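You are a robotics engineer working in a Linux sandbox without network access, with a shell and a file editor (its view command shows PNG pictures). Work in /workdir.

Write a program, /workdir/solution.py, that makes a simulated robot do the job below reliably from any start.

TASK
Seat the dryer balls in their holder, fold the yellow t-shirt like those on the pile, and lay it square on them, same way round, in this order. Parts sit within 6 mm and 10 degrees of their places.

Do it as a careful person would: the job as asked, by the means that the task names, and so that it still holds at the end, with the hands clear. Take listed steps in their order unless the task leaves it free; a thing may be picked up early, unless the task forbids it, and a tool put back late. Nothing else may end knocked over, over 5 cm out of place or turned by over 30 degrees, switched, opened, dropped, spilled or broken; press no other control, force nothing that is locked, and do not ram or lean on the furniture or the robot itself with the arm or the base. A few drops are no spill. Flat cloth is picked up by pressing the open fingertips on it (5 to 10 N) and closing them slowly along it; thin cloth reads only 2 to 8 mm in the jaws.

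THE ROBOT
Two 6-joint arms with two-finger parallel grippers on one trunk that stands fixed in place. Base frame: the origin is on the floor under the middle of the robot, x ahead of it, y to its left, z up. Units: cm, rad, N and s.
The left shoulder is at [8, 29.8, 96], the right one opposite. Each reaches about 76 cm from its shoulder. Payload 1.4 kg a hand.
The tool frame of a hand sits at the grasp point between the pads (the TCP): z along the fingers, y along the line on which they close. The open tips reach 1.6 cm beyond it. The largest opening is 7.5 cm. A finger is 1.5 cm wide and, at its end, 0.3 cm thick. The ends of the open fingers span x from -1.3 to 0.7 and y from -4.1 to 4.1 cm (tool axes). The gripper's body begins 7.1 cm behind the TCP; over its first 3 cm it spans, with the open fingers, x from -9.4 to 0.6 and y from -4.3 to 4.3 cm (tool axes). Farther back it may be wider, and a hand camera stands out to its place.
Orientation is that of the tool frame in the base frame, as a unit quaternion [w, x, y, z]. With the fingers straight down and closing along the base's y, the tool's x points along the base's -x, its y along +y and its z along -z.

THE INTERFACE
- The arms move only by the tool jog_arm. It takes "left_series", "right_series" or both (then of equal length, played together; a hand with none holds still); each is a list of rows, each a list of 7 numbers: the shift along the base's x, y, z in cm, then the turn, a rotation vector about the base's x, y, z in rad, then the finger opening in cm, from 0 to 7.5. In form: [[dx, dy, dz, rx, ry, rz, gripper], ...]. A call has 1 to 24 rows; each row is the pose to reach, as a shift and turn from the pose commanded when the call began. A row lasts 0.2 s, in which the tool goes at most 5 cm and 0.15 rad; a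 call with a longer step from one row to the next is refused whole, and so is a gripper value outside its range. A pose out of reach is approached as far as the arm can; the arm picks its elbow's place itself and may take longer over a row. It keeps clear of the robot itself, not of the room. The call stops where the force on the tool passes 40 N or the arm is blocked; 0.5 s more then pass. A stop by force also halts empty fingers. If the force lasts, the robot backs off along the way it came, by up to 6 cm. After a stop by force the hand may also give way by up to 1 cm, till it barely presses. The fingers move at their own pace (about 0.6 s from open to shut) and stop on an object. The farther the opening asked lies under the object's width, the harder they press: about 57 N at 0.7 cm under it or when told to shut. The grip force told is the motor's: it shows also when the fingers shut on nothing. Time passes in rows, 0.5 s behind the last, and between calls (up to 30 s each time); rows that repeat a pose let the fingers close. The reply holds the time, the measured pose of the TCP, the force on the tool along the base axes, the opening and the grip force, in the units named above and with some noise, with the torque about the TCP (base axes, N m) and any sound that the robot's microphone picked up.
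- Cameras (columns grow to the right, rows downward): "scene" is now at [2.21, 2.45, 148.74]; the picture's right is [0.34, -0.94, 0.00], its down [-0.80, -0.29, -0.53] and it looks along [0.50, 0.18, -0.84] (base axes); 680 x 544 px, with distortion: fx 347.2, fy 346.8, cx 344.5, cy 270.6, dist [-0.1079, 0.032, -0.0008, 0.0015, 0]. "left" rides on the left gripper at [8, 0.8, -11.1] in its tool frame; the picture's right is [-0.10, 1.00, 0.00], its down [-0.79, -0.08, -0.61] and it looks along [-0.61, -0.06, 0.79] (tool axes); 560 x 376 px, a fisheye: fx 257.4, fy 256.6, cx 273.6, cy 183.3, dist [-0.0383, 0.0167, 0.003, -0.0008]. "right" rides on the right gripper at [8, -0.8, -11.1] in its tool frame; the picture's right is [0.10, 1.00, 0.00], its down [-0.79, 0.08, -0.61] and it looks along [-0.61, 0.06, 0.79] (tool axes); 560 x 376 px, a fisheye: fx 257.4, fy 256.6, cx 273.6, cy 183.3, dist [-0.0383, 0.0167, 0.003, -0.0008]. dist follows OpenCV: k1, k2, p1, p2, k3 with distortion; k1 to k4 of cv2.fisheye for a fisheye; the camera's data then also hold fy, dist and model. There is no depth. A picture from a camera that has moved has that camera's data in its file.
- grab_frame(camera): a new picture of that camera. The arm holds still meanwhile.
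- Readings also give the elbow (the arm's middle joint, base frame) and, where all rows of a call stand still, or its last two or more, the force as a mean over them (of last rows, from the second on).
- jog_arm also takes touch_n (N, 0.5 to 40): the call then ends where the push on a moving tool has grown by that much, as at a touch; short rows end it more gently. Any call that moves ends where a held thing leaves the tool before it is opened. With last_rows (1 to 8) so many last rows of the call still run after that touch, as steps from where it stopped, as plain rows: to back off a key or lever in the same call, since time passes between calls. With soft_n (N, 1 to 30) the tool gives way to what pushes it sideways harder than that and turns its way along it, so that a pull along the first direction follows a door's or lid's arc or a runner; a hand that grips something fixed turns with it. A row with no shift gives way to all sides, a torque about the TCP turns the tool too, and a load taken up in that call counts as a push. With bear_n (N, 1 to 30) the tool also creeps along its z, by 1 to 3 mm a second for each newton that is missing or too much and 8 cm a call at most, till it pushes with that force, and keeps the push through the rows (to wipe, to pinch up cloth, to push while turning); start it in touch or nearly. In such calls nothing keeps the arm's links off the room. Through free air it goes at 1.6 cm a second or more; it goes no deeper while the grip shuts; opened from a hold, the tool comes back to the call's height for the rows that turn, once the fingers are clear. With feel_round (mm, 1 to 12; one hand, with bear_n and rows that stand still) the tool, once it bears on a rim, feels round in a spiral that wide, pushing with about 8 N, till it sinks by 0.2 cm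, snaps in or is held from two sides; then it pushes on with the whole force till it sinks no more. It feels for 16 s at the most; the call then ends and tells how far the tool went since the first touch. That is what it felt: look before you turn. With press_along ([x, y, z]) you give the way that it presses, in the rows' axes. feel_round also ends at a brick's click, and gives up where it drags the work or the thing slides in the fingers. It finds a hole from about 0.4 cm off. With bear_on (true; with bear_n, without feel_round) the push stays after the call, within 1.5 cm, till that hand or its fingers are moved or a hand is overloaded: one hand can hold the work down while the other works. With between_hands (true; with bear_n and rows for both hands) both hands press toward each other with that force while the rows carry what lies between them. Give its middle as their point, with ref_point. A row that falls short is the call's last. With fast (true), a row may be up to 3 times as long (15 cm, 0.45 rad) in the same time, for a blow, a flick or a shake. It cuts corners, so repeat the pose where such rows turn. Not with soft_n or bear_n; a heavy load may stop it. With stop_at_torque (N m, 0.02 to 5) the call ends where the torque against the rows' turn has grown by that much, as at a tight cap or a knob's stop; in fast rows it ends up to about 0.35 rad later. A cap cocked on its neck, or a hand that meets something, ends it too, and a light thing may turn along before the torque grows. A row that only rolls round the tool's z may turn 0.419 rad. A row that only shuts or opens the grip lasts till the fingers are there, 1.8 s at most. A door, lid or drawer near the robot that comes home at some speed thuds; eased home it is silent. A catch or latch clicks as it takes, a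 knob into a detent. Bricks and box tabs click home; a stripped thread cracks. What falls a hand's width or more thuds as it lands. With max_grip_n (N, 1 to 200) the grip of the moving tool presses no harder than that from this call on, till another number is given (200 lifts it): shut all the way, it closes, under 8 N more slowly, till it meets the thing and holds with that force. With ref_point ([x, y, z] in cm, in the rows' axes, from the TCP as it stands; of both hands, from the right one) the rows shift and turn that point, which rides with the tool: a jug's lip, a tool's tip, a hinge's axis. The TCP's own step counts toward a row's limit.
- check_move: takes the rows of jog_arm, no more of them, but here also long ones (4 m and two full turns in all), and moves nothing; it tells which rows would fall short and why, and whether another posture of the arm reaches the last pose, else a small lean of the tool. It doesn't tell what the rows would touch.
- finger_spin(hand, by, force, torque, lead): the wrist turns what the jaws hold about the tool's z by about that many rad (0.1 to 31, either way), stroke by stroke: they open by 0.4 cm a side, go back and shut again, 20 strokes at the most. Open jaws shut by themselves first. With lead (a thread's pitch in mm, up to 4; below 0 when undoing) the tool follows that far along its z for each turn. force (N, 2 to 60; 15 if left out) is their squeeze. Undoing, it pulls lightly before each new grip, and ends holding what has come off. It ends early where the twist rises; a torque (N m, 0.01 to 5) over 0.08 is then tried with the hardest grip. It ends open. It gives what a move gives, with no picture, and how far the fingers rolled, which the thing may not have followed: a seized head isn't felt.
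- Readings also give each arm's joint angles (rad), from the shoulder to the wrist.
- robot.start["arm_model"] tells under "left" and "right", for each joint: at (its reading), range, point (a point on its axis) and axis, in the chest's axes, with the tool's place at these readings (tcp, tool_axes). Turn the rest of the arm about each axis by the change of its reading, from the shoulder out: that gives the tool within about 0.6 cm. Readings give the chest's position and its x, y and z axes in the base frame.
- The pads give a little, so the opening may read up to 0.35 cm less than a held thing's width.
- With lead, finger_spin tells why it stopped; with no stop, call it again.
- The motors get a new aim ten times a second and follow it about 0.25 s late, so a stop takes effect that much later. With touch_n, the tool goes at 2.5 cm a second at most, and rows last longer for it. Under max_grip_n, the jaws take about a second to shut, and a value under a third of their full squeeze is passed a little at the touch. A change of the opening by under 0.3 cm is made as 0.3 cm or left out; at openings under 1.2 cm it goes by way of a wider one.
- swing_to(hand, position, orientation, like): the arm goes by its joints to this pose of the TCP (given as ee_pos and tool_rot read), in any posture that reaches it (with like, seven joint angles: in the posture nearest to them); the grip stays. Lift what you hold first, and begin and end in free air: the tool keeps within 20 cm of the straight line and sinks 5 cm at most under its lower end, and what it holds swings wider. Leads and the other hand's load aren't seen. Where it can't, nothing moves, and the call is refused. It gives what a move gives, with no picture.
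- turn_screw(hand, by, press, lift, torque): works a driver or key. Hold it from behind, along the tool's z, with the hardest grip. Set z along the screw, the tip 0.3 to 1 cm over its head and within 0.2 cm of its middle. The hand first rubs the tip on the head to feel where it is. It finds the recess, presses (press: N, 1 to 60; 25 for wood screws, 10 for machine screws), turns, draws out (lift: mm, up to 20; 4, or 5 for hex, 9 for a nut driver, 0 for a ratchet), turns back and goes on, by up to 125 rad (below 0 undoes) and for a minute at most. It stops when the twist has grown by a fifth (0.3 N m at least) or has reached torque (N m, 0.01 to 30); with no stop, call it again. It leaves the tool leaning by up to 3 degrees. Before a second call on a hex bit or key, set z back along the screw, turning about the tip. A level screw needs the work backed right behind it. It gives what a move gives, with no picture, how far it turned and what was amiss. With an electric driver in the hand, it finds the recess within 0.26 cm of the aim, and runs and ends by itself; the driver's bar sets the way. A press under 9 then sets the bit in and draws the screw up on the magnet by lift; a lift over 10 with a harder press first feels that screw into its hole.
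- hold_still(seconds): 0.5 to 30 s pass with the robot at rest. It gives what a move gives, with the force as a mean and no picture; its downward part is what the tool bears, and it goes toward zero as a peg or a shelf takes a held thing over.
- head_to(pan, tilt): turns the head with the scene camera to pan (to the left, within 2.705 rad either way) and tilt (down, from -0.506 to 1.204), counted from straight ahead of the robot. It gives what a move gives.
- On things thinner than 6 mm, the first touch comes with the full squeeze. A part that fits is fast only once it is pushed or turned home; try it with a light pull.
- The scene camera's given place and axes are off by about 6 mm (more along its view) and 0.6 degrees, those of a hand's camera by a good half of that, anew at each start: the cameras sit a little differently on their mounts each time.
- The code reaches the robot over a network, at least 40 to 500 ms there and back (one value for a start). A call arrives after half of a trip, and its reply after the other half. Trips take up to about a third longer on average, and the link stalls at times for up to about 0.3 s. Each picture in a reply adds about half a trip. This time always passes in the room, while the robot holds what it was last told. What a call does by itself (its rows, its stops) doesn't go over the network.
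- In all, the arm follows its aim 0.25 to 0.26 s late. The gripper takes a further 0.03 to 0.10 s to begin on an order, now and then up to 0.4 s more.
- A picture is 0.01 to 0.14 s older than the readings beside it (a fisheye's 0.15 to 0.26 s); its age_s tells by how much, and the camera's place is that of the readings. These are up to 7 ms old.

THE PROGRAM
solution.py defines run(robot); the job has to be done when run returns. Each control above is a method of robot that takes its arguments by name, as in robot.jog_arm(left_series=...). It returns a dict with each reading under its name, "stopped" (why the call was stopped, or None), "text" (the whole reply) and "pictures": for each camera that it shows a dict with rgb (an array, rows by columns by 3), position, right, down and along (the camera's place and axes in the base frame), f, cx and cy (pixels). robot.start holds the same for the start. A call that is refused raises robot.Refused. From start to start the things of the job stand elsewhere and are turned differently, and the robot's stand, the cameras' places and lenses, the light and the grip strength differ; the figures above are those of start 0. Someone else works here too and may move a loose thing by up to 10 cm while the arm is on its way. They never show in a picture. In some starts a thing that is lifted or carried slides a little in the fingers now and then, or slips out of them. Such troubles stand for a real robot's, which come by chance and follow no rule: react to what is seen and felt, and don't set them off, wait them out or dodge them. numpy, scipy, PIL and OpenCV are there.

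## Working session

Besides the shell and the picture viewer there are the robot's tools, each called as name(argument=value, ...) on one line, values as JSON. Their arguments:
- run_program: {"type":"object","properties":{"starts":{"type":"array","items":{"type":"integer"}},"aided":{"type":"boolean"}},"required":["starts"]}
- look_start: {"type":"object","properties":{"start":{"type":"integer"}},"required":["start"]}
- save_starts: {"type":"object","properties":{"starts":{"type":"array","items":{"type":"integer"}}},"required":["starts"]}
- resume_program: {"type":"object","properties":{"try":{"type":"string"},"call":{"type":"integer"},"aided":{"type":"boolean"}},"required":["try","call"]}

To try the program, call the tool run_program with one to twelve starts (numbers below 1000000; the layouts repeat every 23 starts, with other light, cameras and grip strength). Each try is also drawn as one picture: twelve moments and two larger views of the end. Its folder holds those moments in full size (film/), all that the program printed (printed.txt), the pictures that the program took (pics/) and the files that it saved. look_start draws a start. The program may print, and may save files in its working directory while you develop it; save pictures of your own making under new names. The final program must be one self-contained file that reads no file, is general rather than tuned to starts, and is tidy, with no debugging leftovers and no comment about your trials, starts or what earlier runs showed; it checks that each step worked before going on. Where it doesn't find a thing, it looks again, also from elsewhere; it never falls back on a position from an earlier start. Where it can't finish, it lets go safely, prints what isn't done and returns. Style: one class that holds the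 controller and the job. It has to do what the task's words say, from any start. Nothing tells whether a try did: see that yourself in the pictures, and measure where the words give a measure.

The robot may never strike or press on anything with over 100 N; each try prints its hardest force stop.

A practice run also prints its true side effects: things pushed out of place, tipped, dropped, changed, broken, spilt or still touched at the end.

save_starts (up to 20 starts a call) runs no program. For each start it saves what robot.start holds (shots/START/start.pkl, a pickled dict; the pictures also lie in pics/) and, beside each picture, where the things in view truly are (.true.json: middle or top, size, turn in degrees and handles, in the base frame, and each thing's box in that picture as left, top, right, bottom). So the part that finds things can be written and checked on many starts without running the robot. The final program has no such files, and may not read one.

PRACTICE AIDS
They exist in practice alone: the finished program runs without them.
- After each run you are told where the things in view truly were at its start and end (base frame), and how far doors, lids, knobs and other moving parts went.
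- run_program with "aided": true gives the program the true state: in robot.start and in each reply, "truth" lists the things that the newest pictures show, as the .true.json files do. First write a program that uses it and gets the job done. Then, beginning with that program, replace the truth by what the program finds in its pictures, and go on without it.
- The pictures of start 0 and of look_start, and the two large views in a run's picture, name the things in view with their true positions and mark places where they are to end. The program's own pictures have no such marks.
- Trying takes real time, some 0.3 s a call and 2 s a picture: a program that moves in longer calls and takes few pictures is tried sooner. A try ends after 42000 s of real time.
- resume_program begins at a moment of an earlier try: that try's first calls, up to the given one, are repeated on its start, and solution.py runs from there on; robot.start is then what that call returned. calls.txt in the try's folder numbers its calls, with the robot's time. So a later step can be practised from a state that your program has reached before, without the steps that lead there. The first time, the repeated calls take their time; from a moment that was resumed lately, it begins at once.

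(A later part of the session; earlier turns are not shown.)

```bash
cd /workdir; cat src/c_see.py
```

```text
    # ------------------------------------------------------------------ seeing

    def look(self):
        """A new picture from the scene camera."""
        reply = self.robot.grab_frame(camera='scene')
        self.scene = develop(reply['pictures']['scene'])
        self.things = reply.get('truth') or []  #DBG
        if time.time() - self.t0 > 7200: raise RuntimeError('time')  #DBG

    def look_from(self, hand):
        """A new picture from a hand's camera, with the gripper and the lens's rim blanked out."""
        picture = self.robot.grab_frame(camera=hand)['pictures'][hand]
        rot, half = self.rot(hand), self.opening(hand) / 2
        tcp = self.tip(hand) - rot.apply(TIP)
        hidden = cv2.dilate((picture['rgb'].max(2) < 8).astype(np.uint8), np.ones((9, 9)))
        hidden[250:] = 1
        for side in (1, -1):
            finger = [(x, side * (half + y), 2.0) for x in (-1, 0.6) for y in (-0.45, 0.7)]
            finger += [(x, side * (half + y), -5) for x in (-3, 0.8) for y in (-0.4, 3.4)]
            corners = project(picture, tcp + rot.apply(finger)).astype(np.int32)
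            cv2.fillConvexPoly(hidden, cv2.convexHull(corners), 1)
        return develop(picture, hidden > 0)

    def search(self, finder, what):
        """What finder makes of the scene; where it finds nothing, the head turns and looks again."""
        found = finder()
        for pan in (0.0, -0.45, 0.45):
            if found is not None:
                break
            self.park(*HANDS)
            self.now = self.robot.head_to(pan=pan, tilt=HEAD_TILT)
            self.look()
            found = finder()
            self.now = self.robot.head_to(pan=0.0, tilt=HEAD_TILT)
        if found is None:
            raise RuntimeError(f'I cannot find {what}')
        return found

    def search_beside(self, hand, finder, what):
        """Searches for a thing that the hand may hide. It moves aside only then: a wall may be near."""
        found = finder()
        if hand not in self.wide and (found is None or SIDE[hand] * found.centre[1] > 38):
            self.wide.add(hand)
            self.park(hand)
            self.look()
            found = None
        return found or self.search(finder, what)

    def find_table(self):
        """The x of the table's front edge."""
        colour, xy = from_above(self.scene, 'colour', (12, -25), (55, 25), TABLE, 0.2)
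        light = np.median(np.nan_to_num(colour[..., 2], nan=-2), axis=1)
        rise = (light[6:] - light[:-6]) * (light[6:] > -0.3)
        return xy[rise.argmax() + 3, 0, 0] if rise.max() > 0.3 else None

    def patches(self, layer, z, gap):
        """The patches of one colour on the table, each as its points, the largest first."""
        values, xy = from_above(self.scene, layer, (self.edge - 1, -95),
                                (self.edge + TABLE_DEPTH, 85), z, 0.25)
        mask = ndimage.binary_opening(values > 0.5)
        labels, count = ndimage.label(ndimage.binary_dilation(mask, iterations=gap))
        return sorted((xy[mask & (labels == k + 1)] for k in range(count)), key=len, reverse=True)

    @staticmethod
    def fit_pose(score, centre, yaw, span, turn):
        """The centre and yaw near the given ones that score best, found from coarse to fine."""
        for half, step, swing in ((span, 0.4, turn), (0.4, 0.1, turn / 5)):
            centres = centre + grid(half, step)
            yaws = yaw + np.linspace(-swing, swing, 9)
            scores = np.array([score(centres, y) for y in yaws])
            i, j = np.unravel_index(scores.argmax(), scores.shape)
            centre, yaw = centres[j], yaws[i]
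        return SimpleNamespace(centre=centre, yaw=yaw, score=scores.max())

    @staticmethod
    def contrast(picture, layer, centres, yaw, points, normals, z, width=0.3):
        """For each centre, how much more of the layer lies inside each edge point than outside."""
        sides = []
        for offset in (-width, width):
            xy = centres[:, None] + placed(points + offset * normals, 0, yaw)
            sides.append(sample(picture, layer, level(xy, z)))
        return sides[0] - sides[1]

    def fit_holder(self, picture, centre, yaw, span, turn):
        """The holder's pose, by its outline and the rims of its empty cups."""
        long, wide = HOLDER_HALF
        edge = [((a, s * wide), (0, s)) for s in (1, -1) for a in np.linspace(-9.3, 9.3, 14)]
        edge += [((s * long, b), (s, 0)) for s in (1, -1) for b in np.linspace(-3, 3, 8)]
        points, normals = np.array(edge, float).transpose(1, 0, 2)
        sight = picture['position'][:2] - placed(points, centre, yaw)
        z = np.where((placed(normals, 0, yaw) * sight).sum(1) > 0, TABLE, HOLDER_TOP)
        spokes = np.array([toward(a) for a in range(0, 360, 24)] * 3)
        rims = spokes * CUP_RADIUS + np.repeat(CUPS, 15, axis=0)

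        def score(centres, angle):
            outline = self.contrast(picture, 'wood', centres, angle, points, normals, z)
            cups = self.contrast(picture, 'colour', centres, angle, rims, spokes, HOLDER_TOP)
            shade = np.clip(-cups[..., 2], -0.1, 0.4) * (abs(cups[..., 0]) < 0.12)
            return (np.nansum(outline, 1) + np.nansum(shade, 1)) / len(points)

        return self.fit_pose(score, centre, yaw, span, turn)

    def find_holder(self):
        fits = []
        for points in self.patches('wood', HOLDER_TOP, 5):
            if 40 < len(points) / 16 < 260:
                axis = np.linalg.eigh(np.cov(points.T))[1][:, 1]
                fits.append(self.fit_holder(self.scene, points.mean(0), heading(axis), 3.2, 10))
        best = max(fits, key=lambda fit: fit.score, default=None)
        if best is None or best.score < 0.3:
            return None
        best.cups = placed(CUPS, best.centre, best.yaw)
        wood = sample(self.scene, 'wood', level(best.cups[:, None] + grid(1, 0.5), SEATED_Z))
        best.empty = [k for k in range(len(CUPS)) if wood[k].mean() > 0.5]
        return best

    def holder_in_view(self, picture):
        """The holder as the left hand's camera sees it, or None if it is not where it stood."""
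        centre = self.holder.centre + self.shift_of('left')
        best = max((self.fit_holder(picture, start, self.holder.yaw, 3.2, 8)
                    for start in placed(CUPS, centre, self.holder.yaw)),
                   key=lambda fit: fit.score - 0.03 * norm(fit.centre - centre))
        note('  holder seen', best.centre - centre, best.yaw - self.holder.yaw, best.score)  #DBG
        return best if best.score > 0.2 and norm(best.centre - centre) < 3.2 else None

    def find_pile(self):
        """The pose of the pile's top shirt; its yaw points to the collar."""
        patches = self.patches('red', PILE_TOP - 1.1, 3)
        if not patches or len(patches[0]) / 16 < 200:
            return None
        points, directions = along_line(FOLDED_OUTLINE + [(a, -b) for a, b in FOLDED_OUTLINE[-2::-1]])
        normals = directions[:, ::-1] * (1, -1)
        spokes = np.array([toward(a) for a in range(120, 241, 15)])

        def score(centres, angle):
            outline = self.contrast(self.scene, 'red', centres, angle, points, normals, PILE_TOP - 1.1, 0.4)
            neck = self.contrast(self.scene, 'colour', centres, angle, vec(8, 0) + 4.2 * spokes, spokes,
                                 PILE_TOP - 1.1, 0.7)
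            shade = np.clip(-neck[..., 0] - neck[..., 2], -0.12, 0.12)
            return np.nansum(outline, 1) / len(points) + 1.5 * np.nansum(shade, 1) / len(spokes)

        best = max((self.fit_pose(score, patches[0].mean(0), yaw, 1.6, 15) for yaw in range(0, 360, 30)),
                   key=lambda fit: fit.score)
        best.yaw = wrap(best.yaw)
        return best if best.score > 0.5 else None

    @staticmethod
    def roundness(picture, centres, band=0.14, full=0.3):
        """For each centre, how well a grey ball there explains the picture (0 to 1)."""
        sight = unit(centres - picture['position'])
        first = unit(np.cross(sight, [0, 1, 0]))
        angles = np.linspace(0, 2 * np.pi, 20, endpoint=False)[:, None]
        ring = first[:, None] * np.cos(angles) + np.cross(sight, first)[:, None] * np.sin(angles)
        core, inner, outer = (sample(picture, 'colour', centres[:, None] + ring * k * BALL_RADIUS)
                              for k in (0.55, 1 - band, 1 + band))
        step = np.minimum(norm(outer - inner) / full, 1) - 0.3 * np.minimum(norm(inner - core) / 0.6, 1)
        grey = (norm(inner[..., :2]) < 0.17) & (core[..., 2] > -1.6) & (inner[..., 2] < 0)
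        return np.where(np.isnan(step), 0.25, step * grey).mean(1)

    def find_loose_balls(self):
        """The middles of the balls that lie on the table, at most one for each empty cup."""
        colour, xy = from_above(self.scene, 'colour', (self.edge, -85),
                                (self.edge + TABLE_DEPTH, 85), BALL_Z, 0.4)
        shade = colour[..., 2]
        spots = xy[(norm(colour[..., :2]) < 0.15) & (shade < -0.15) & (shade > -1.2)]
        spots = spots[norm(spots[:, None] - self.holder.cups).min(1) > 3]
        scores = self.roundness(self.scene, level(spots, BALL_Z))
        balls = []
        self.ball_scores = []  #DBG
        while len(balls) < len(self.holder.empty) and scores.max(initial=0) > (0.76 if balls else 0.55):
            near = level(spots[scores.argmax()] + grid(0.4, 0.1), BALL_Z)
            fine = self.roundness(self.scene, near)
            weight = np.maximum(fine - fine.max() + 0.05, 0)
            balls.append(weight @ near / weight.sum())
            self.ball_scores.append(round(float(scores.max()), 2))  #DBG
            scores[norm(spots - balls[-1][:2]) < 4] = 0
        self.ball_rest = scores.max(initial=0)  #DBG
        return balls or None

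    def ball_in_view(self, picture, place):
        """The middle of a ball near the place, by its direction and apparent size; or None."""
        spots = place + level(grid(3.6, 0.3), 0)
        scores = self.roundness(picture, spots)
        if scores.max() < 0.5:
            note('  no ball', scores.max())  #DBG
            return None
        rays = spots[scores.argmax()] + level(grid(0.6, 0.1), 0) - picture['position']
        centres = (picture['position'] + rays * np.linspace(0.9, 1.1, 17)[:, None, None]).reshape(-1, 3)
        best = centres[self.roundness(picture, centres, 0.04, 0.6).argmax()]
        note('  ball seen', spots[scores.argmax()] - place, scores.max(), 'fine', best - place)  #DBG
        return best

    def find_shirt(self, z=TABLE + 0.4):
        """The yellow shirt as it appears on the level z: points, outline, area and depth map."""
        step, low = 0.2, vec(self.edge - 8, -90)
        values, xy = from_above(self.scene, 'yellow', low, (self.edge + TABLE_DEPTH + 4, 60), z, step)
        mask = cv2.morphologyEx((values > 0.5).astype(np.uint8), cv2.MORPH_OPEN, np.ones((3, 3)))
        contours = cv2.findContours(mask, cv2.RETR_EXTERNAL, cv2.CHAIN_APPROX_NONE)[0]
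        contour = max(contours, key=cv2.contourArea, default=None)
        if contour is None or cv2.contourArea(contour) * step ** 2 < 100:
            return None
        mask = cv2.drawContours(mask * 0, [contour], -1, 1, -1) > 0
        depth = (ndimage.distance_transform_edt(mask) - ndimage.distance_transform_edt(~mask)) * step
        return SimpleNamespace(points=xy[mask], outline=low + contour[:, 0, ::-1] * step, z=z, low=low,
                               step=step, xy=xy, depth=depth, area=mask.sum() * step ** 2)

    def look_at_shirt(self, z=TABLE + 0.4):
        self.look()
        self.shirt = self.search(lambda: self.find_shirt(z), 'the yellow t-shirt')
        note('LOOK', self.now['t'], round(time.time() - self.t0), 'area', round(self.shirt.area), [{k: v for k, v in t.items() if k not in ('box', 'name')} for t in self.things if 'yellow' in t['name'] or ('red' in t['name'] and z > PILE_TOP)])  #DBG

    def depth_in_shirt(self, points):
        """How far inside the shirt's outline the points lie (below zero: outside)."""
        cells = np.moveaxis((points - self.shirt.low) / self.shirt.step, -1, 0)
        return ndimage.map_coordinates(self.shirt.depth, cells, order=1, mode='nearest')

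    def seen_shift(self, hand):
        """How far from its place in the scene picture a touching hand's camera sees the shirt's edge."""
        picture, tip, guess = self.look_from(hand), self.tip(hand), self.shift_of(hand)
        yellow, xy = from_above(picture, 'yellow', tip[:2] - 6.5, tip[:2] + 6.5, tip[2], 0.1)
        colour = sample(picture, 'colour', level(xy, tip[2]))
        lit = (colour[..., 2] > -1.3) | (colour[..., 0] > colour[..., 1] + 0.4)
        cloth = ndimage.binary_opening(yellow > 0.5)
        bare = ndimage.binary_opening((yellow < 0.5) & lit, iterations=2)
        edge = xy[cloth & ndimage.binary_dilation(bare, iterations=2) & (norm(xy - tip[:2]) < 6.5)]
        if len(edge) < 40:
            note('  shift', hand, 'no edge')  #DBG
            return None
        offsets = grid(3, 0.1)
        misfit = abs(self.depth_in_shirt(edge[::len(edge) // 60 + 1] - guess - offsets[:, None]) - 0.2)
        cost = np.minimum(misfit, 0.8).mean(1) + 0.025 * (offsets ** 2).sum(1)
        note('  shift', hand, guess, '+', offsets[cost.argmin()], 'n', len(edge), 'cost', cost.min())  #DBG
        return guess + offsets[cost.argmin()] if cost.min() < 0.45 else None

    def inside(self, point, depth):
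        """The nearest point that lies that deep inside the shirt's outline, and clear of other things."""
        deep = self.shirt.xy[self.shirt.depth > min(depth, self.shirt.depth.max() / 2)]
        hindrance = np.maximum(0, 3.5 - self.room(deep)) + np.maximum(0, self.edge + 1.5 - deep[:, 0])
        return deep[(norm(deep - point) + 5 * hindrance * (self.shirt.z < PILE_TOP)).argmin()]

    @staticmethod
    def outermost(points, direction, band=0.4):
        """The middle of those points that reach farthest in the direction."""
        extent = points @ unit(direction)
        return points[extent > extent.max() - band].mean(0)

    def heap_ends(self):
        """The heap's two protruding ends: a pointed one (sleeve) and a blunt one (collar)."""
        centre = self.shirt.points.mean(0)
        rays = self.shirt.outline - centre
        angles = np.round(heading(rays.T)).astype(int) % 360
        radius = np.zeros(360)
        np.maximum.at(radius, angles, norm(rays))
        radius = ndimage.maximum_filter1d(radius, 3, mode='wrap')
        pointed, blunt = (ndimage.gaussian_filter1d(radius, s, mode='wrap') for s in (3, 7))
        blunt -= 0.5 * ndimage.gaussian_filter1d(radius, 25, mode='wrap')
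        collar, gap = max(itertools.product(range(360), range(110, 150)),
                          key=lambda c: blunt[c[0]] + pointed[c[0] - c[1]])
        return [centre + toward(a) * radius[a] for a in (collar - gap, collar)]

    def axis_frame(self):
        """Axes of a shirt that lies straight: a runs from the middle of the hem to that of the collar."""
        frame = SimpleNamespace(origin=self.shirt.points.mean(0), yaw=180.0)
        for _ in range(2):
            outline = self.in_frame(frame, self.shirt.outline)
            sides = [(outline[side * outline[:, 1] > 2], side) for side in (1, -1)]
            hem = np.mean([self.outermost(half, vec(-1, 0.7 * side), 0.3) for half, side in sides], 0)
            neck = np.mean([self.outermost(half, vec(1, 0.2 * side), 0.3) for half, side in sides], 0)
            frame.origin, frame.yaw = placed(hem, frame.origin, frame.yaw), frame.yaw + heading(neck - hem)
        a, b = self.in_frame(frame, self.shirt.points).T
        frame.origin = placed((self.hem_line(a, b), 0), frame.origin, frame.yaw)
        frame.length = a.max() - 0.2 - self.hem_line(a, b)
        note('  axis', frame.origin, frame.yaw, 'L', frame.length, [(a, round(float(self.side_edge(frame, 'left', a - 1, a + 1)), 1), round(float(self.side_edge(frame, 'right', a - 1, a + 1)), 1)) for a in (2, 8, 14, 20, 26, 31)])  #DBG
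        return frame

    @staticmethod
    def hem_line(a, b):
        """Where the middle of the hem lies among points of the shirt."""
        middle = a[abs(b) < 4]
        return np.percentile(middle, 0.5) - 0.15 if len(middle) else 0.0

    def shirt_frame(self, yaw=180.0):
        """Axes of the shirt: a runs from the middle of the hem to the collar, b across it."""
        points, best = self.shirt.points, None
        for angle in yaw + np.arange(-30, 31.0):
            a, b = points @ toward(angle), points @ perp(toward(angle))
            hem = np.percentile(a, 0.5) - 0.15
            body = b[a < hem + 16]
            low, high = np.percentile(body, [0.7, 99.3]) + vec(-0.15, 0.15)
            fill = len(body) * self.shirt.step ** 2 / (16 * (high - low))
            if best is None or fill > best.fill:
                best = SimpleNamespace(origin=placed((hem, (low + high) / 2), 0, angle), yaw=angle,
                                       width=high - low, length=a.max() - 0.2 - hem, fill=fill)
        note('  frame', best.origin, best.yaw, 'W', best.width, 'L', best.length, 'fill', best.fill)  #DBG
        return best

    @staticmethod
    def in_frame(frame, points):
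        return placed(points - frame.origin, 0, -frame.yaw)

    def yellow_in(self, frame):
        """Looks, and returns a and b of all that is yellow, though an arm may cut the shirt in parts."""
        self.look()
        yellow, xy = from_above(self.scene, 'yellow', frame.origin - (45, 32), frame.origin + (10, 32),
                                TABLE + 0.6, 0.2)
        return self.in_frame(frame, xy[ndimage.binary_opening(yellow > 0.5)]).T

    def body_frame(self, sides):
        """Axes of the spread shirt, fitted to its outline on these sides; misfit tells how well."""
        half = np.concatenate([along_line(line)[0] for line in BODY_OUTLINE]) - (18, 0)
        points = np.concatenate([half * (1, -SIDE[side]) for side in sides])
        guess = self.axis_frame()
        middle = placed((18, 0), guess.origin, guess.yaw)
        points = points[placed(points, middle, guess.yaw)[:, 0] > self.edge + 0.5]

        def fitted(scale):
            def score(centres, yaw):
                depths = self.depth_in_shirt(centres[:, None] + placed(scale * points, 0, yaw))
                return -np.minimum(abs(depths), 1.5).mean(1)

            fit = self.fit_pose(score, middle, guess.yaw, 4, 10)
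            return SimpleNamespace(origin=placed((-18 * scale, 0), fit.centre, fit.yaw), yaw=fit.yaw,
                                   misfit=-fit.score, length=SHIRT_LENGTH * scale)

        frame = min(map(fitted, (0.99, 1.005, 1.02, 1.035)), key=lambda fit: fit.misfit)
        note('  body', frame.origin, frame.yaw, 'misfit', frame.misfit, frame.length)  #DBG
        return frame

    def packet_frame(self, yaw):
        """The rectangle round the folded shirt, its yaw within 45 degrees of the given one."""
        rays = (self.shirt.points - self.shirt.points.mean(0)) @ (1, 1j)
        yaw += (np.degrees(np.angle((rays ** 4).sum())) / 4 - yaw) % 90 - 45  # its corners set this phase
        local = placed(self.shirt.points, 0, -yaw)
        length, width = np.ptp(local, axis=0)
        centre = placed(np.percentile(local, (1.5, 98.5), axis=0).mean(0), 0, yaw)
        note('  packet', centre, yaw, 'L', length, 'W', width, 'fill', self.shirt.area / length / width)  #DBG
        return SimpleNamespace(origin=centre, yaw=yaw, length=length, width=width)
```

```bash
cd /workdir; cat src/d_job.py | head -280
```

```text
    # ------------------------------------------------------------------ the dryer balls

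    def survey(self):
        """Finds the table, the holder and the pile."""
        self.park(*HANDS)
        self.look()
        self.edge = self.edge or self.search(self.find_table, 'the table')
        self.holder = self.search_beside('left', self.find_holder, 'the ball holder')
        self.pile = self.search_beside('right', self.find_pile, 'the pile')
        block = placed(grid(1, 0.125) * HOLDER_HALF, self.holder.centre, self.holder.yaw)
        stack = placed(grid(1, 0.25) * (9.5, 8.8), self.pile.centre, self.pile.yaw)
        self.obstacles = np.r_[level(block, SEATED_Z + BALL_RADIUS), level(stack, PILE_TOP)]
        note('SURVEY', self.now['t'], round(time.time() - self.t0), 'edge', self.edge, 'holder', self.holder.centre, self.holder.yaw, self.holder.score, 'pile', self.pile.centre, self.pile.yaw, self.pile.score)  #DBG

    def seat_balls(self):
        """Fills the holder's cups, looking at the table anew before each ball."""
        for _ in range(14):
            self.survey()
            if not self.holder.empty:
                return
            if self.holds_ball('left') or self.fetch_ball():
                self.seat_ball(max(self.holder.empty, key=lambda k: distance('left', self.holder.cups[k])))
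        raise RuntimeError('the balls do not stay in their holder')

    def fetch_ball(self):
        """Takes a loose ball in the left hand, or brings it nearer with the right one."""
        balls = self.search(self.find_loose_balls, 'a loose dryer ball')
        ball = min(balls, key=lambda b: distance('left', b))
        shirt = self.find_shirt(TABLE + 1)
        clutter = np.concatenate([self.obstacles[:, :2], *([] if shirt is None else [shirt.points[::20]]),
                                  *(b[:2] + grid(2, 2) for b in balls if b is not ball)])
        note('BALL', ball, 'of', len(balls), 'cups', self.holder.empty, self.ball_scores, self.ball_rest)  #DBG
        if distance('left', ball) < 56:
            return self.take_ball('left', ball, clutter)
        if self.take_ball('right', ball, clutter):
            spots = vec(self.edge + 22, 0) + grid(14, 2)
            room = norm(spots[:, None] - clutter).min(1)
            cost = np.maximum(distance('left', spots), distance('right', spots)) + 5 * np.maximum(0, 8 - room)
            place = at(spots[cost.argmin()] + self.shift_of('right'), BALL_Z + 0.1)
            rot = self.grip_rot('right', place, azimuth('right', place))
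            self.move({'right': self.travel('right', at(place, 86), rot)})
            self.set_ball_down('right', place, rot)
        return False

    @staticmethod
    def grip_rot(hand, place, yaw):
        rot = within_reach(hand, place - UP, orient(yaw))
        if rot is None:
            raise RuntimeError('a ball or its place is out of reach')
        return rot

    def holds_ball(self, hand):
        return self.aim[hand][2] == BALL_GRIP and self.opening(hand) > BALL_GRIP + 0.2

    def take_ball(self, hand, ball, clutter):
        """Grips the ball, with the fingers clear of the clutter round it, and lifts it."""
        def crowding(yaw):
            fingers = ball[:2] + np.outer([4.1, -4.1], perp(toward(yaw)))
            return 30 * max(0, 2.5 - norm(fingers[:, None] - clutter).min())

        facing = azimuth(hand, ball)
        yaw = min(facing + np.arange(-90, 91, 15), key=lambda y: crowding(y) + 0.2 * abs(y - facing))
        place = ball + at(self.shift_of(hand), 0)
        rot = self.grip_rot(hand, place, yaw)
        self.move({hand: self.travel(hand, place + 11 * UP, rot, 7.5) + [self.pose(hand, place + 5 * UP, rot)]})
        seen = self.ball_in_view(self.look_from(hand), place)
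        if seen is None:
            return False
        if norm(seen - place) < 3:
            self.learn_shift(hand, (seen - ball)[:2])
        tip = seen + rot.apply(BALL_TO_TIP)
        if not self.move({hand: [self.pose(hand, tip + 4 * UP, rot), self.pose(hand, tip, rot, None, 1.5)]}):
            return False
        note('  at ball', hand, self.tip(hand), 'want', tip, 'yaw', yaw - facing, 'tilt', tilt_of(rot), self.now[hand + '_contact_force'])  #DBG
        self.move({hand: [(tip, None, None)] + [(tip + 0.1 * k * UP, None, BALL_GRIP) for k in (1, 0, 1, 0)]
                   + [self.pose(hand, at(tip, 86), rot)]})
        note('  holding', self.opening(hand), self.now[hand + '_grip_force'])  #DBG
        return self.holds_ball(hand)

    def seat_ball(self, index):
        """Takes the ball over a cup, looks from the hand where the holder is, and sets the ball in."""
        cup = self.holder.cups[index] + self.shift_of('left')
        facing = azimuth('left', cup)
        askew = (self.holder.yaw - facing + 90) % 180 - 90
        rot = self.grip_rot('left', at(cup, BALL_Z), facing + askew - np.clip(askew, -35, 35))
        self.move({'left': self.travel('left', at(cup, 86), rot) + [self.pose('left', at(cup, 81), rot)]})
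        seen = self.holder_in_view(self.look_from('left')) if self.holds_ball('left') else None
        if seen is not None:
            self.set_ball_down('left', at(placed(CUPS[index], seen.centre, seen.yaw), SEATED_Z + 0.4), rot)

    def set_ball_down(self, hand, centre, rot):
        tip = centre + rot.apply(BALL_TO_TIP)
        self.move({hand: [self.pose(hand, tip + 3.5 * UP, rot), self.pose(hand, tip, rot, None, 1.2)]}, free=False)
        note('  down', self.tip(hand), 'want', tip, 'tilt', tilt_of(rot), self.now[hand + '_contact_force'], self.opening(hand))  #DBG
        self.move({hand: [(tip + 0.1 * k * UP, None, 6.5) for k in (1, 0, 1)]
                   + [self.pose(hand, at(tip, 86), rot, None, 3)]})

    # ------------------------------------------------------------------ spreading the shirt

    def choose_lane(self):
        """Where the shirt is to lie, collar toward the robot: the y of its middle, the x of its hem."""
        x, y = self.obstacles[:, :2].T

        def cost(place):
            lane, hem = place
            gap = (abs(y - lane) - np.interp(hem - x, [-8, -2, 16.5, 20], [0, 17, 17, 23])).min()
            reach, overhang = np.hypot(hem - 7.5, 18 + abs(lane)), self.edge + SHIRT_LENGTH - hem
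            return (4 * max(0, 1.0 - gap) + 0.3 * max(0, 5 - gap) + 0.04 * lane ** 2 + 0.6 * max(0, 63 - hem)
                    + np.interp(reach, (56, 63, 73), (0, 3, 45)) + np.interp(overhang, (0, 4, 14), (0, 1.5, 30)))

        self.lane, self.hem = min(itertools.product(np.arange(-20, 16.0), np.arange(58, 72.0)), key=cost)
        self.front = max(self.edge + 3.5, 28)
        note('LANE', self.lane, 'gap', (abs(y - self.lane) - np.interp(self.hem - x, [-8, -2, 16.5, 20], [0, 17, 17, 23])).min(), 'hem', self.hem, 'edge', self.edge, 'reach', np.hypot(self.hem - 7.5, 18 + abs(self.lane)))  #DBG

    def turn_heap(self):
        """Slides the heap into the lane, its sleeve to the left and its collar to the right."""
        goal = vec(self.front + 12, self.lane)
        for _ in range(3):
            centre = self.shirt.points.mean(0)
            turn = (235 - heading(self.heap_ends()[1] - centre) + 90) % 360 - 90
            note('HEAP', centre, 'turn', turn, 'goal', goal)  #DBG
            if abs(turn) < 25 and norm(centre - goal) < 7:
                return
            hand = min(HANDS, key=lambda h: max(distance(h, centre), distance(h, goal)))
            ends = [at(point + self.shift_of(hand), TABLE + 2.4) for point in (centre, goal)]
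            turn = np.clip(1.15 * turn, -190, 190)
            yaw = (azimuth(hand, ends[0]) + azimuth(hand, ends[1]) - turn) / 2
            tilt = max(tilt_of(self.grip_rot(hand, end, y)) for end, y in zip(ends, (yaw, yaw + turn)))
            path = []
            for slid, turned in ((0, 0), (0.3, 0.1), (0.55, 0.35), (0.8, 0.65), (1, 1)):
                tip = ends[0] + slid * (ends[1] - ends[0])
                path.append(self.pose(hand, tip, leaning(tilt, azimuth(hand, tip)) * orient(yaw + turned * turn)))
            self.move({hand: self.travel(hand, ends[0] + 9 * UP, path[0][1], 7.5) + [(*path[0], 2.5)]})
            self.move({hand: path[1:] + [self.pose(hand, ends[1] + 9 * UP, path[-1][1])]})
            self.park(hand)
            self.look_at_shirt(TABLE + 1)

    def lay_out(self, spots, across, profile, yaws, away, width=3.5):
        """Lifts the shirt by two spots and lays it down along a profile of (x, z); tells if it held.

        across gives each hand's distance to the left of the lane, away its move ahead and apart at the end.
        """
        routes = {hand: [at(spot, TABLE), at(spot, TABLE + 10)] + [vec(x, self.lane + y, z) for x, z in profile]
                  for hand, spot, y in zip(HANDS, spots, across)}
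        note('LAY', spots, across)  #DBG
        poses = self.grasp(routes, dict(zip(HANDS, yaws)), width=width, span=60)
        if poses is None:
            return False
        if self.draw(poses, 0, None, 4.6):
            self.release(HANDS, (away[0], 0), away[1])
            return True
        self.draw({hand: [path[0], (path[0][0] - 8.5 * UP, path[0][1])] for hand, path in poses.items()}, 0, None, 3)
        self.release(HANDS)
        return False

    def shake_out_heap(self):
        """Lifts the heap by its sleeve and collar, so that it falls open."""
        self.look_at_shirt(TABLE + 1)
        self.turn_heap()
        sleeve, collar = self.heap_ends()
        spots = [self.inside(sleeve, 1.2), collar + 2 * unit(self.shirt.points.mean(0) - collar)]
        near = self.front
        far = min(near + 34, 67)
        profile = [(far - 7, 112), (far, 106), (0.44 * near + 0.56 * far, 86), (near, TABLE + 1.2)]
        aside = np.clip(5 - self.room([(near + x, self.lane - 21) for x in (8, 16, 24)]).min(), 0, 4)
        return self.lay_out(spots, (aside + 9.5, aside - 9.5), profile, (30, 120), (-2, 2), width=4)

    def hang_by_sleeves(self, first):
        """Lifts the shirt by both sleeves and lays it down with the hem away from the robot."""
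        outline = self.shirt.outline
        if first:
            beside = outline[norm(outline - self.outermost(outline, vec(-1.2, -1))) < 24]
            ends = [self.outermost(outline, vec(-1.2, 1)), self.outermost(beside, vec(0.3, -1))]
        else:
            ends = [self.outermost(outline, vec(-0.3, side)) for side in (1, -1)]
        spots = [self.inside(end, 1.0) for end in ends]
        across = (19.5 - np.maximum(0, norm(np.subtract(spots, ends)) - 2)) * (1, -1)
        near = self.front
        far = min(near + 29, 67)
        profile = [(far - 7, 107), (far, 102), (near + 16, 85), (near, TABLE + 1.0)]
        return self.lay_out(spots, across, profile, (-45, 45), (0, 2.5))

    def hang_by_hem(self):
        """Lifts the shirt by the corners of its hem and draws it out flat, away from the robot."""
        frame = self.shirt_frame()
        outline = self.shirt.outline[self.in_frame(frame, self.shirt.outline)[:, 0] < 9]
        spots = [self.inside(self.outermost(outline, toward(frame.yaw + 180 + 45 * side), 0.2), 1.3)
                 for side in (1, -1)]
        near = max(self.hem - 44, 20)
        profile = [(near + 2, 114), (near, 104 if near < self.edge - 2 else 110),
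                   (self.hem - 30, 96), (self.hem - 14, 83.5), (self.hem - 1, TABLE + 0.6)]
        half = min(norm(spots[0] - spots[1]) / 2 + 0.2, SHIRT_WIDTH / 2 - 0.8)
        return self.lay_out(spots, (half, -half), profile, (-75, 75), (1, 1), width=3.3)

    def lies_flat(self):
        frame = self.body_frame(HANDS)
        return frame.misfit < 0.42 and abs(frame.yaw - 180) < 15

    def spread_shirt(self):
        """Brings the shirt from its heap to lying flat in the lane."""
        last = None
        for _ in range(11):
            self.look_at_shirt()
            if self.shirt.area < 0.4 * SHIRT_AREA:
                last = 'heap' if self.shake_out_heap() else None
            elif self.shirt.area > 0.85 * SHIRT_AREA and self.lies_flat():
                return
            elif last == 'sleeves':
                last = 'hem' if self.hang_by_hem() else last
            else:
                last = 'sleeves' if self.hang_by_sleeves(first=last == 'heap') else last
        raise RuntimeError('the t-shirt does not come to lie flat')

    # ------------------------------------------------------------------ folding the shirt

    def side_edge(self, frame, hand, low, high):
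        """How far the shirt reaches toward the hand's side between two distances from the hem."""
        a, b = self.in_frame(frame, self.shirt.points).T
        return (-SIDE[hand] * b[(a > low) & (a < high)]).max(initial=0)

    def stroke_sleeve(self, frame, side, depth):
        """Holds the shirt down with one hand while the other strokes a sleeve outward; tells if it could."""
        mirror, across = vec(1, -SIDE[side]), OTHER[side]
        stroke = placed([(26.5, b) for b in range(6, 23)] * mirror, frame.origin, frame.yaw)
        stroke = stroke[np.cumsum(self.room(stroke) < 3.5) == 0]
        note('STROKE', side, depth, 'extent', self.side_edge(frame, side, 24, 30), 'to', len(stroke) + 5)  #DBG
        if len(stroke) < 13:
            return False
        anchor = at(placed((26.5, -7) * mirror, frame.origin, frame.yaw), TABLE)
        tips, rots = self.plan({side: level(stroke[[0, -1]], TABLE), across: [anchor] * 2},
                               {hand: frame.yaw - 180 - 75 * SIDE[hand] for hand in HANDS}, None, 30)
        if rots is None:
            return False
        if self.touch_down(HANDS, tips, rots, 4.5):
            note('  touched', [(self.tip(h), self.now[h + '_contact_force']) for h in tips])  #DBG
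            start, held = self.tip(side) - depth * UP, self.tip(across)
            end = start + at(stroke[-1] - stroke[0], 0)
            pressed = (held - 1.2 * np.interp(distance(across, held), *PRESS_DEPTH) * UP, None, None, 0.7)
            self.move({side: [(start, None, None), self.clear_pose(side, end, rots[side][2], 2)],
                       across: [pressed] * 2}, free=False)
            note('  stroked', [(self.tip(h), self.now[h + '_contact_force']) for h in tips])  #DBG
            self.move({side: [self.clear_pose(side, end + rise * UP, rots[side][2], 2.5) for rise in (3, 5, 7)],
                       across: [pressed, (held + 1.5 * UP, None, None, 1.5), (held + 7 * UP, None, None)]})
        self.park(*HANDS)
        return True

    def open_sleeves(self, sides):
        """Strokes out those sleeves on these sides that lie curled; returns the shirt's axes."""
        frame = self.body_frame(sides)
        depths = (0.1, 0.6)
        depths = depths[::(1, -1)[START % 2]]  #DBG
        for side, depth in itertools.product(sides, depths):
            if self.side_edge(frame, side, 24, 30) < 19.3 and self.stroke_sleeve(frame, side, depth):
                self.look_at_shirt()
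                frame = self.body_frame(sides)
        return frame

    def fold_spots(self, frame, side):
        """Where that side's hand pinches the hem's corner, and the other one the sleeve."""
        spots = self.shirt.xy[self.shirt.depth > 1.4]
        a, b = (self.in_frame(frame, spots) * (1, -SIDE[side])).T
        hindrance = 3 * np.maximum(0, 3.5 - self.room(spots)) + 3 * np.maximum(0, self.edge + 2.5 - spots[:, 0])
        corner = 0.7 * a - b + 1.5 * np.maximum(0, distance(side, spots) - 62)
        sleeve = 0.4 * abs(a - 28.5) - b + 3 * np.maximum(0, distance(OTHER[side], spots) - 62)
        return {side: spots[(corner + hindrance).argmin()], OTHER[side]: spots[(sleeve + hindrance).argmin()]}

    def fold_routes(self, frame, side, spots):
        """Each hand's way over the fold line. The sleeve's has three more points, to where it waits."""
        mirror, routes = vec(1, -SIDE[side]), {}
        for hand, spot in spots.items():
            a, b = self.in_frame(frame, spot) * mirror
            if hand == side:
                end = min(2 * FOLD_LINE + 4.2 - b, b - 4.5)
                route = arc(b, end, 1.0, (35, 80, 130)) + [(end, 1.8)]
            else:
                wait, end = min(12.5, b - 3), min(2 * FOLD_LINE + 6.2 - b, b - 6)
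                route = arc(b, wait, 0.9, (50, 100)) + [(wait, 2.8)]
                route += [(min(y, wait - 0.5), max(z, 3.5)) for y, z in arc(b, end, 0.62, (80, 110, 140))] + [(end, 2.6)]
            routes[hand] = [at(placed((a, y) * mirror, frame.origin, frame.yaw), TABLE + z) for y, z in [(b, 0)] + route]
```

```bash
cd /workdir; cat src/d_job.py | tail -n +281; sed -n 60,95p src/b_move.py
```

```text
            note('SIDE', side, hand, a, b, end, 'r', distance(hand, spot))  #DBG
        return routes

    def draw_fold_in(self, frame, side, poses, lines):
        """Watches a side's fold, and draws each hand on until the fold lies on that hand's line.

        A pinch drags the whole shirt a little; its other edge shows by how much.
        """
        inward, stations = at(placed((0, SIDE[side]), 0, frame.yaw), 0), np.arange(6, 33, 2)
        for limit in (4, 2.5):
            a, b = self.yellow_in(frame)
            dragged = frame.other_edge - (SIDE[side] * b[abs(a - 4) < 3]).max(initial=0)
            edges = vec(*((-SIDE[side] * b[abs(a - station) < 1]).max(initial=0) for station in stations))
            edges -= dragged if abs(dragged) < 3.5 else 1
            seen = edges > max(np.percentile(edges, 75) - 2.5, 4)
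            note('  fold edge', edges, 'dragged', dragged, [self.tip(h) for h in poses])  #DBG
            if seen.sum() < 6:
                return
            fold = np.polyfit(stations[seen], edges[seen], 1)
            more = {hand: np.clip(2 * (np.polyval(fold, 4 if hand == side else 28) - line), 0, limit)
                    for hand, line in lines.items() if hand in poses}
            note('  more', more, lines)  #DBG
            if max(more.values()) < 0.8:
                return
            poses = {hand: [(path[-1][0] + more[hand] * inward, path[-1][1])] for hand, path in poses.items()}
            if not self.draw(poses, 0, None, 1.5):
                return

    def fold_side(self, frame, side, lines):
        """Folds one side in to the hands' lines. The sleeve is first turned out of the other arm's way."""
        across, inward = OTHER[side], placed((0, SIDE[side]), 0, frame.yaw)
        spots = {hand: spot for hand, spot in self.fold_spots(frame, side).items() if hand in lines}
        routes = self.fold_routes(frame, side, spots)
        together = {hand: route[-5:] for hand, route in routes.items()}
        tips, rots = self.plan(together, {hand: azimuth(hand, route[0]) for hand, route in together.items()}, None, 30)
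        if rots is None:
            return
        poses = {}
        if across in lines:
            lifted = self.grasp({across: routes[across][:4]}, {across: azimuth(across, spots[across])}, width=3.2)
            if lifted is None:
                return
            sleeve = list(zip(tips[across][1:-1] - tips[across][1] + lifted[across][-1][0], rots[across][1:-1]))
            self.draw({across: lifted[across][:-1] + sleeve[:1]}, 0, None, 3)
            poses[across] = sleeve[1:]
        if side in lines and self.holds_cloth(poses):
            poses.update(self.take_hold({side: spots[side]}, tips, rots, 3.2) or {})
        if self.holds_cloth(lines) and self.draw(poses, 0, None, 2.5):
            self.draw_fold_in(frame, side, poses, lines)
        if poses:
            self.release(poses, 2.5 * inward, brush=True)

    def bring_sleeve_near(self, frame, side):
        """Slides the shirt sideways if that sleeve is too far from the hand across; tells if it was."""
        mirror, across = vec(1, -SIDE[side]), OTHER[side]
        sleeve, way = placed((27, 17) * mirror, frame.origin, frame.yaw), vec(0, -SIDE[side])
        leading = placed([(a, -FOLD_LINE) for a in range(0, 38, 3)] * mirror, frame.origin, frame.yaw)
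        gone = 0
        while distance(across, sleeve + gone * way) > 60.5 and self.room(leading + gone * way).min() > 3:
            gone += 0.5
        if gone < 3.5:
            return False
        spots = {hand: placed(spot * mirror, frame.origin, frame.yaw) for hand, spot in ((side, (5, 1)), (across, (28, -4)))}
        self.slide(spots, {hand: azimuth(hand, spot) for hand, spot in spots.items()}, gone * way)
        return True

    def fold_sides(self):
        """Folds both sides in, so that a straight strip is left."""
        order = HANDS if self.lane < 0 else HANDS[::-1]
        for k, side in enumerate(order):
            if k and self.bring_sleeve_near(self.body_frame([side]), side):
                self.look_at_shirt()
            frame = self.open_sleeves(order[k:])
            parts = {side: (1, 7), OTHER[side]: (24, 32)}
            frame.other_edge = self.side_edge(frame, OTHER[side], *parts[side])
            first = {hand: self.side_edge(frame, OTHER[side], *part) if k else FOLD_LINE for hand, part in parts.items()}
            lines = {hand: FOLD_LINE + np.clip(0.7 * (FOLD_LINE - edge), -1.2, 1.2) for hand, edge in first.items()}
            for _ in range(3):
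                self.fold_side(frame, side, lines)
                self.look_at_shirt()
                note('  edges', vec(*(self.side_edge(frame, side, k - 1, k + 1) for k in range(2, 33, 2))), vec(*(self.side_edge(frame, OTHER[side], k - 1, k + 1) for k in (2, 9, 18, 28))))  #DBG
                dragged = frame.other_edge - self.side_edge(frame, OTHER[side], *parts[side])
                excess = {hand: self.side_edge(frame, side, *parts[hand]) - dragged - line for hand, line in lines.items()}
                note('  excess', excess)  #DBG
                lines = {hand: line for hand, line in lines.items() if excess[hand] > 2}
                if not lines:
                    break
            if max(excess.values()) > 4:
                raise RuntimeError('a side of the t-shirt does not fold in')

    def shoulder_spots(self, frame):
        """Where to pinch the strip on either side of its collar: far enough apart for both hands."""
        left, right = (self.side_edge(frame, hand, frame.length - 7, frame.length - 4) for hand in HANDS)
        half, spots = np.clip((left + right) / 2 - 1.7, 5.0, 7.0), {}
        for hand in HANDS:
            line = placed([(a, (right - left) / 2 - SIDE[hand] * half) for a in frame.length - np.arange(0, 4, 0.1)],
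                          frame.origin, frame.yaw)
            depths = self.depth_in_shirt(line)
            spots[hand] = line[np.argmax(depths >= min(0.1, depths.max()))] - 2.4 * toward(frame.yaw)
        return spots

    def fold_in_half(self, frame):
        """Lifts the strip by its shoulders, draws it nearer, and lays them over on the hem."""
        nearest = frame.origin[0] - SHIRT_LENGTH + 2.5
        short = max(self.edge + 2.5, 26.5) - nearest
        if short > 0:
            spots = {hand: placed((14, -5.8 * SIDE[hand]), frame.origin, frame.yaw) for hand in HANDS}
            yaws = {hand: frame.yaw - 180 - 55 * SIDE[hand] for hand in HANDS}
            return self.slide(spots, yaws, -min(short + 1.5, 12) * toward(frame.yaw))
        pull = max(0, min(frame.origin[0] - 57, nearest - 24, frame.origin[0] - self.edge - 23))
        routes = {}
        for hand, spot in self.shoulder_spots(frame).items():
            start, b = self.in_frame(frame, spot)
            end = pull + frame.length - start
            route = [(start + min(pull, 1.5) - 0.5, 4), (start + pull - 2.2, 7)]
            route += arc(start + pull, end, 0.6, (60, 90, 120, 150)) + [(end, 2.6)]
            taut = b - SIDE[hand] * np.linspace(0.6, 1.3, len(route))
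            routes[hand] = [at(spot, TABLE)] + [at(placed((a, y), frame.origin, frame.yaw), TABLE + z)
                                                for (a, z), y in zip(route, taut)]
            note('HALF', hand, frame.length, 'pull', pull, start, b)  #DBG
        poses = self.grasp(routes, {hand: frame.yaw - 180 - 75 * SIDE[hand] for hand in HANDS}, None, 4.2, 15)
        for hand in HANDS: self.look_from(hand)  #DBG
        if poses is None:
            return None
        if self.draw(poses, 0, 2, 3.5):
            a, b = self.yellow_in(frame)
            hem = self.hem_line(a, b)
            corners = np.percentile(b[a < hem + 4], (1, 99))
            note('  hem', hem - pull, corners)  #DBG
            offset = np.clip((hem - pull, corners.mean() - 0.5), -3, 3)
            self.draw(poses, 2, None, 3.5, placed(offset, 0, frame.yaw))
            self.look()  #DBG
        return self.release(HANDS, (4, 0), 1, brush=True)

    def fold_shirt(self):
        self.choose_lane()
        self.spread_shirt()
        self.fold_sides()
        for _ in range(4):
            self.fold_in_half(self.axis_frame())
            self.look_at_shirt(TABLE + 0.8)
            self.packet_frame(0)  #DBG
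            if np.ptp(self.shirt.points[:, 0]) < 28:
                return
        raise RuntimeError('the t-shirt does not fold in half')

    # ------------------------------------------------------------------ the pile

    def corner_of_fold(self, packet, side, centre):
        """A spot in a corner of the fold, its place with the shirt's middle at centre, and the way to that."""
        spot = self.inside(placed(vec(-packet.length, SIDE[side] * packet.width) / 2, packet.origin, packet.yaw), 1.1)
        goal = placed(self.in_frame(packet, spot), centre, self.pile.yaw)
        return spot, goal, unit(centre - goal)

    @staticmethod
    def landing(goal, back):
        """The last points of a corner's way down onto the pile."""
        return [at(goal + k * back, PILE_TOP + z) for k, z in ((4.5, 7.5), (1.5, 3), (0, 1.5))]

    def look_at_stack(self):
        """The folded shirt on the pile, with how far it lies off and askew."""
        self.look_at_shirt(PILE_TOP + 1.2)
        packet = self.packet_frame(self.pile.yaw)
        packet.off, packet.askew = packet.origin - self.pile.centre, packet.yaw - self.pile.yaw
        note('WATCH', placed(packet.off, 0, -self.pile.yaw), packet.askew, packet.length, packet.width)  #DBG
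        return packet

    def drag_onto_pile(self, packet):
        """Lifts the folded shirt by the right corner of its fold and draws it onto the pile.

        It aims a little away from the left corner, since a pull there can only bring the shirt nearer.
        """
        pile = self.pile
        spot, goal, back = self.corner_of_fold(packet, 'right', pile.centre + 1.3 * toward(pile.yaw - 45))
        first, turn = heading(spot - packet.origin), wrap(pile.yaw - packet.yaw)
        points, headings, gone = towing_path(
            spot, first, goal + 6.3 * back, first + turn,
            lambda p: (distance('right', p) < 69) & (p[:, 0] < self.edge + TABLE_DEPTH - 7))
        points[:, 0] = np.minimum(points[:, 0], self.edge + TABLE_DEPTH - 5)
        heights = np.minimum(np.interp(gone, (0, 6, 14), (4.5, 9, 15)), np.interp(gone[-1] - gone, (22, 32), (14.5, 13)))
        route = [at(spot, TABLE), *level(points, TABLE + heights), *self.landing(goal, back)]
        turns = [about_z(angle - first) for angle in (first, *headings)] + [about_z(turn)] * 3
        note('DRAG', spot, goal, 'turn', turn, 'lift', 14.5)  #DBG
        poses = self.grasp({'right': route}, {'right': wrap(first + 90)}, turns, width=4, roll=6)
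        if poses is None:
            return False
        held = self.draw(poses, 0, None, 2.5) and self.square_on_pile(poses, back)
        self.release(['right'], -1.5 * back, brush=True)
        return held

    def square_on_pile(self, poses, back):
        """Looks how the held shirt lies on the pile, and lifts, draws and lays its corner till it is square."""
        moved = np.zeros(2)
        for _ in range(3):
            packet = self.look_at_stack()
            short, aside = packet.off @ back, 15 * np.radians(packet.askew)
            if short < 0.6 and abs(aside) < 0.9:
                break
            moved += np.clip(aside, -3, 3) * perp(back) - np.clip(short, -1, 3.5) * back
            if not self.draw(poses, -3, None, 2, moved):
                return False
        return True

    def pull_into_place(self, packet):
        """Pulls the shirt on the pile by the left corner of its fold."""
        spot, goal, back = self.corner_of_fold(packet, 'left', self.pile.centre)
        facing = azimuth('right', spot)
        note('PULL', spot, goal)  #DBG
        poses = self.grasp({'right': [at(spot, PILE_TOP), *self.landing(goal - 0.7 * back, back)]},
                           {'right': facing + (heading(back) - facing) % 180 - 90}, None, 3.3, 45)
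        if poses is not None:
            self.draw(poses, 0, None, 2)
            self.release(['right'], -1.5 * back, brush=True)

    def stack_shirt(self):
        for _ in range(3):
            self.survey()
            self.shirt = self.search(lambda: self.find_shirt(TABLE + 1.2), 'the folded t-shirt')
            if self.drag_onto_pile(self.packet_frame(0)):
                break
        packet = self.look_at_stack()
        for _ in range(2):
            if packet.off @ toward(self.pile.yaw - 45) > 0.9:
                self.pull_into_place(packet)
                packet = self.look_at_stack()
        note('RESULT', placed(packet.off, 0, -self.pile.yaw), packet.askew, packet.length, packet.width)  #DBG
        if norm(packet.off) > 2.5 or abs(packet.askew) > 10 or max(packet.length, packet.width) > 23:
            raise RuntimeError('the t-shirt does not lie square on the pile')

    # ------------------------------------------------------------------ the whole job

    def let_go(self):
        """Sets down what the hands still hold and takes them away."""
        for hand in HANDS:
            if self.holds_ball(hand):
                place = vec(self.edge + 8, 15 * SIDE[hand], BALL_Z + 0.1)
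                rot = orient(azimuth(hand, place))
                self.move({hand: self.travel(hand, at(place, 86), rot)})
                self.set_ball_down(hand, place, rot)
        self.move({hand: [(None, None, 6.5)] * 3 for hand in HANDS})
        self.park(*HANDS)

    def run(self):
        steps = [('seat the dryer balls', self.seat_balls), ('fold the t-shirt', self.fold_shirt),
                 ('lay it on the pile', self.stack_shirt)]
        self.now = self.robot.head_to(pan=0.0, tilt=HEAD_TILT)
        steps = trial(self, steps)  #DBG
        for done, (_, step) in enumerate(steps):
            try:
                step()
            except (RuntimeError, self.robot.Refused) as trouble:
                self.let_go()
                print(f'Not done: {", ".join(name for name, _ in steps[done:])}; {trouble}.')
                note('FAILED', trouble)  #DBG
                return
        print('Done.')


def trial(job, steps): return steps  #DBG
def run(robot):
    LaundryJob(robot).run()
    def move(self, paths, speed=4.7, free=True):
        """Takes the hands through their way points (tip, rot, opening[, speed]); None keeps a value.

        free tells that the hands end in the air. Returns False if they ran into something or lost the cloth.
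        """
        poses = self.steps(paths, speed)
        while any(poses.values()):
            part = {hand: path[:24] for hand, path in poses.items()}
            self.now = self.robot.jog_arm(**self.series(part))
            done, stopped = len(part[next(iter(part))]), self.now['stopped']
            if stopped:
                done = 1 + np.argmin(sum(norm([pose[0] for pose in path] - self.tip(hand))
                                         for hand, path in part.items()))
            self.aim.update({hand: path[done - 1] for hand, path in part.items()})
            poses = {hand: path[done:] for hand, path in poses.items()}
            if stopped or any('reach' in key for key in self.now):
                note('  STOPPED', self.now['t'], stopped, [(k, v) for k, v in self.now.items() if 'reach' in k], [self.tip(h) for h in paths])  #DBG
                for hand in paths:
                    self.aim[hand] = (self.tip(hand) - self.sag[hand], self.rot(hand), self.aim[hand][2])
                if stopped and ('left the' not in stopped or min(map(self.opening, paths)) < 0.1):
                    return False
                poses = self.steps({hand: [(tip + self.sag[hand], rot, grip) for tip, rot, grip in path]
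                                    for hand, path in poses.items()}, 4.7)
        for hand in paths if free else ():
            tip, rot, grip = self.aim[hand]
            self.sag[hand] = self.tip(hand) - tip
            if (self.rot(hand) * rot.inv()).magnitude() > 0.1:
                note('  ROT OFF', hand, (self.rot(hand) * rot.inv()).magnitude())  #DBG
                self.aim[hand] = (tip, self.rot(hand), grip)
        return True

    @staticmethod
    def pose(hand, tip, rot, opening=None, *speed):
        """A way point that is tilted further where reach needs it, and clear of the trunk."""
        tilted = within_reach(hand, tip, rot) if posture(hand, tip, rot)[0] < 0.03 else None
        rot = rot if tilted is None else tilted
```

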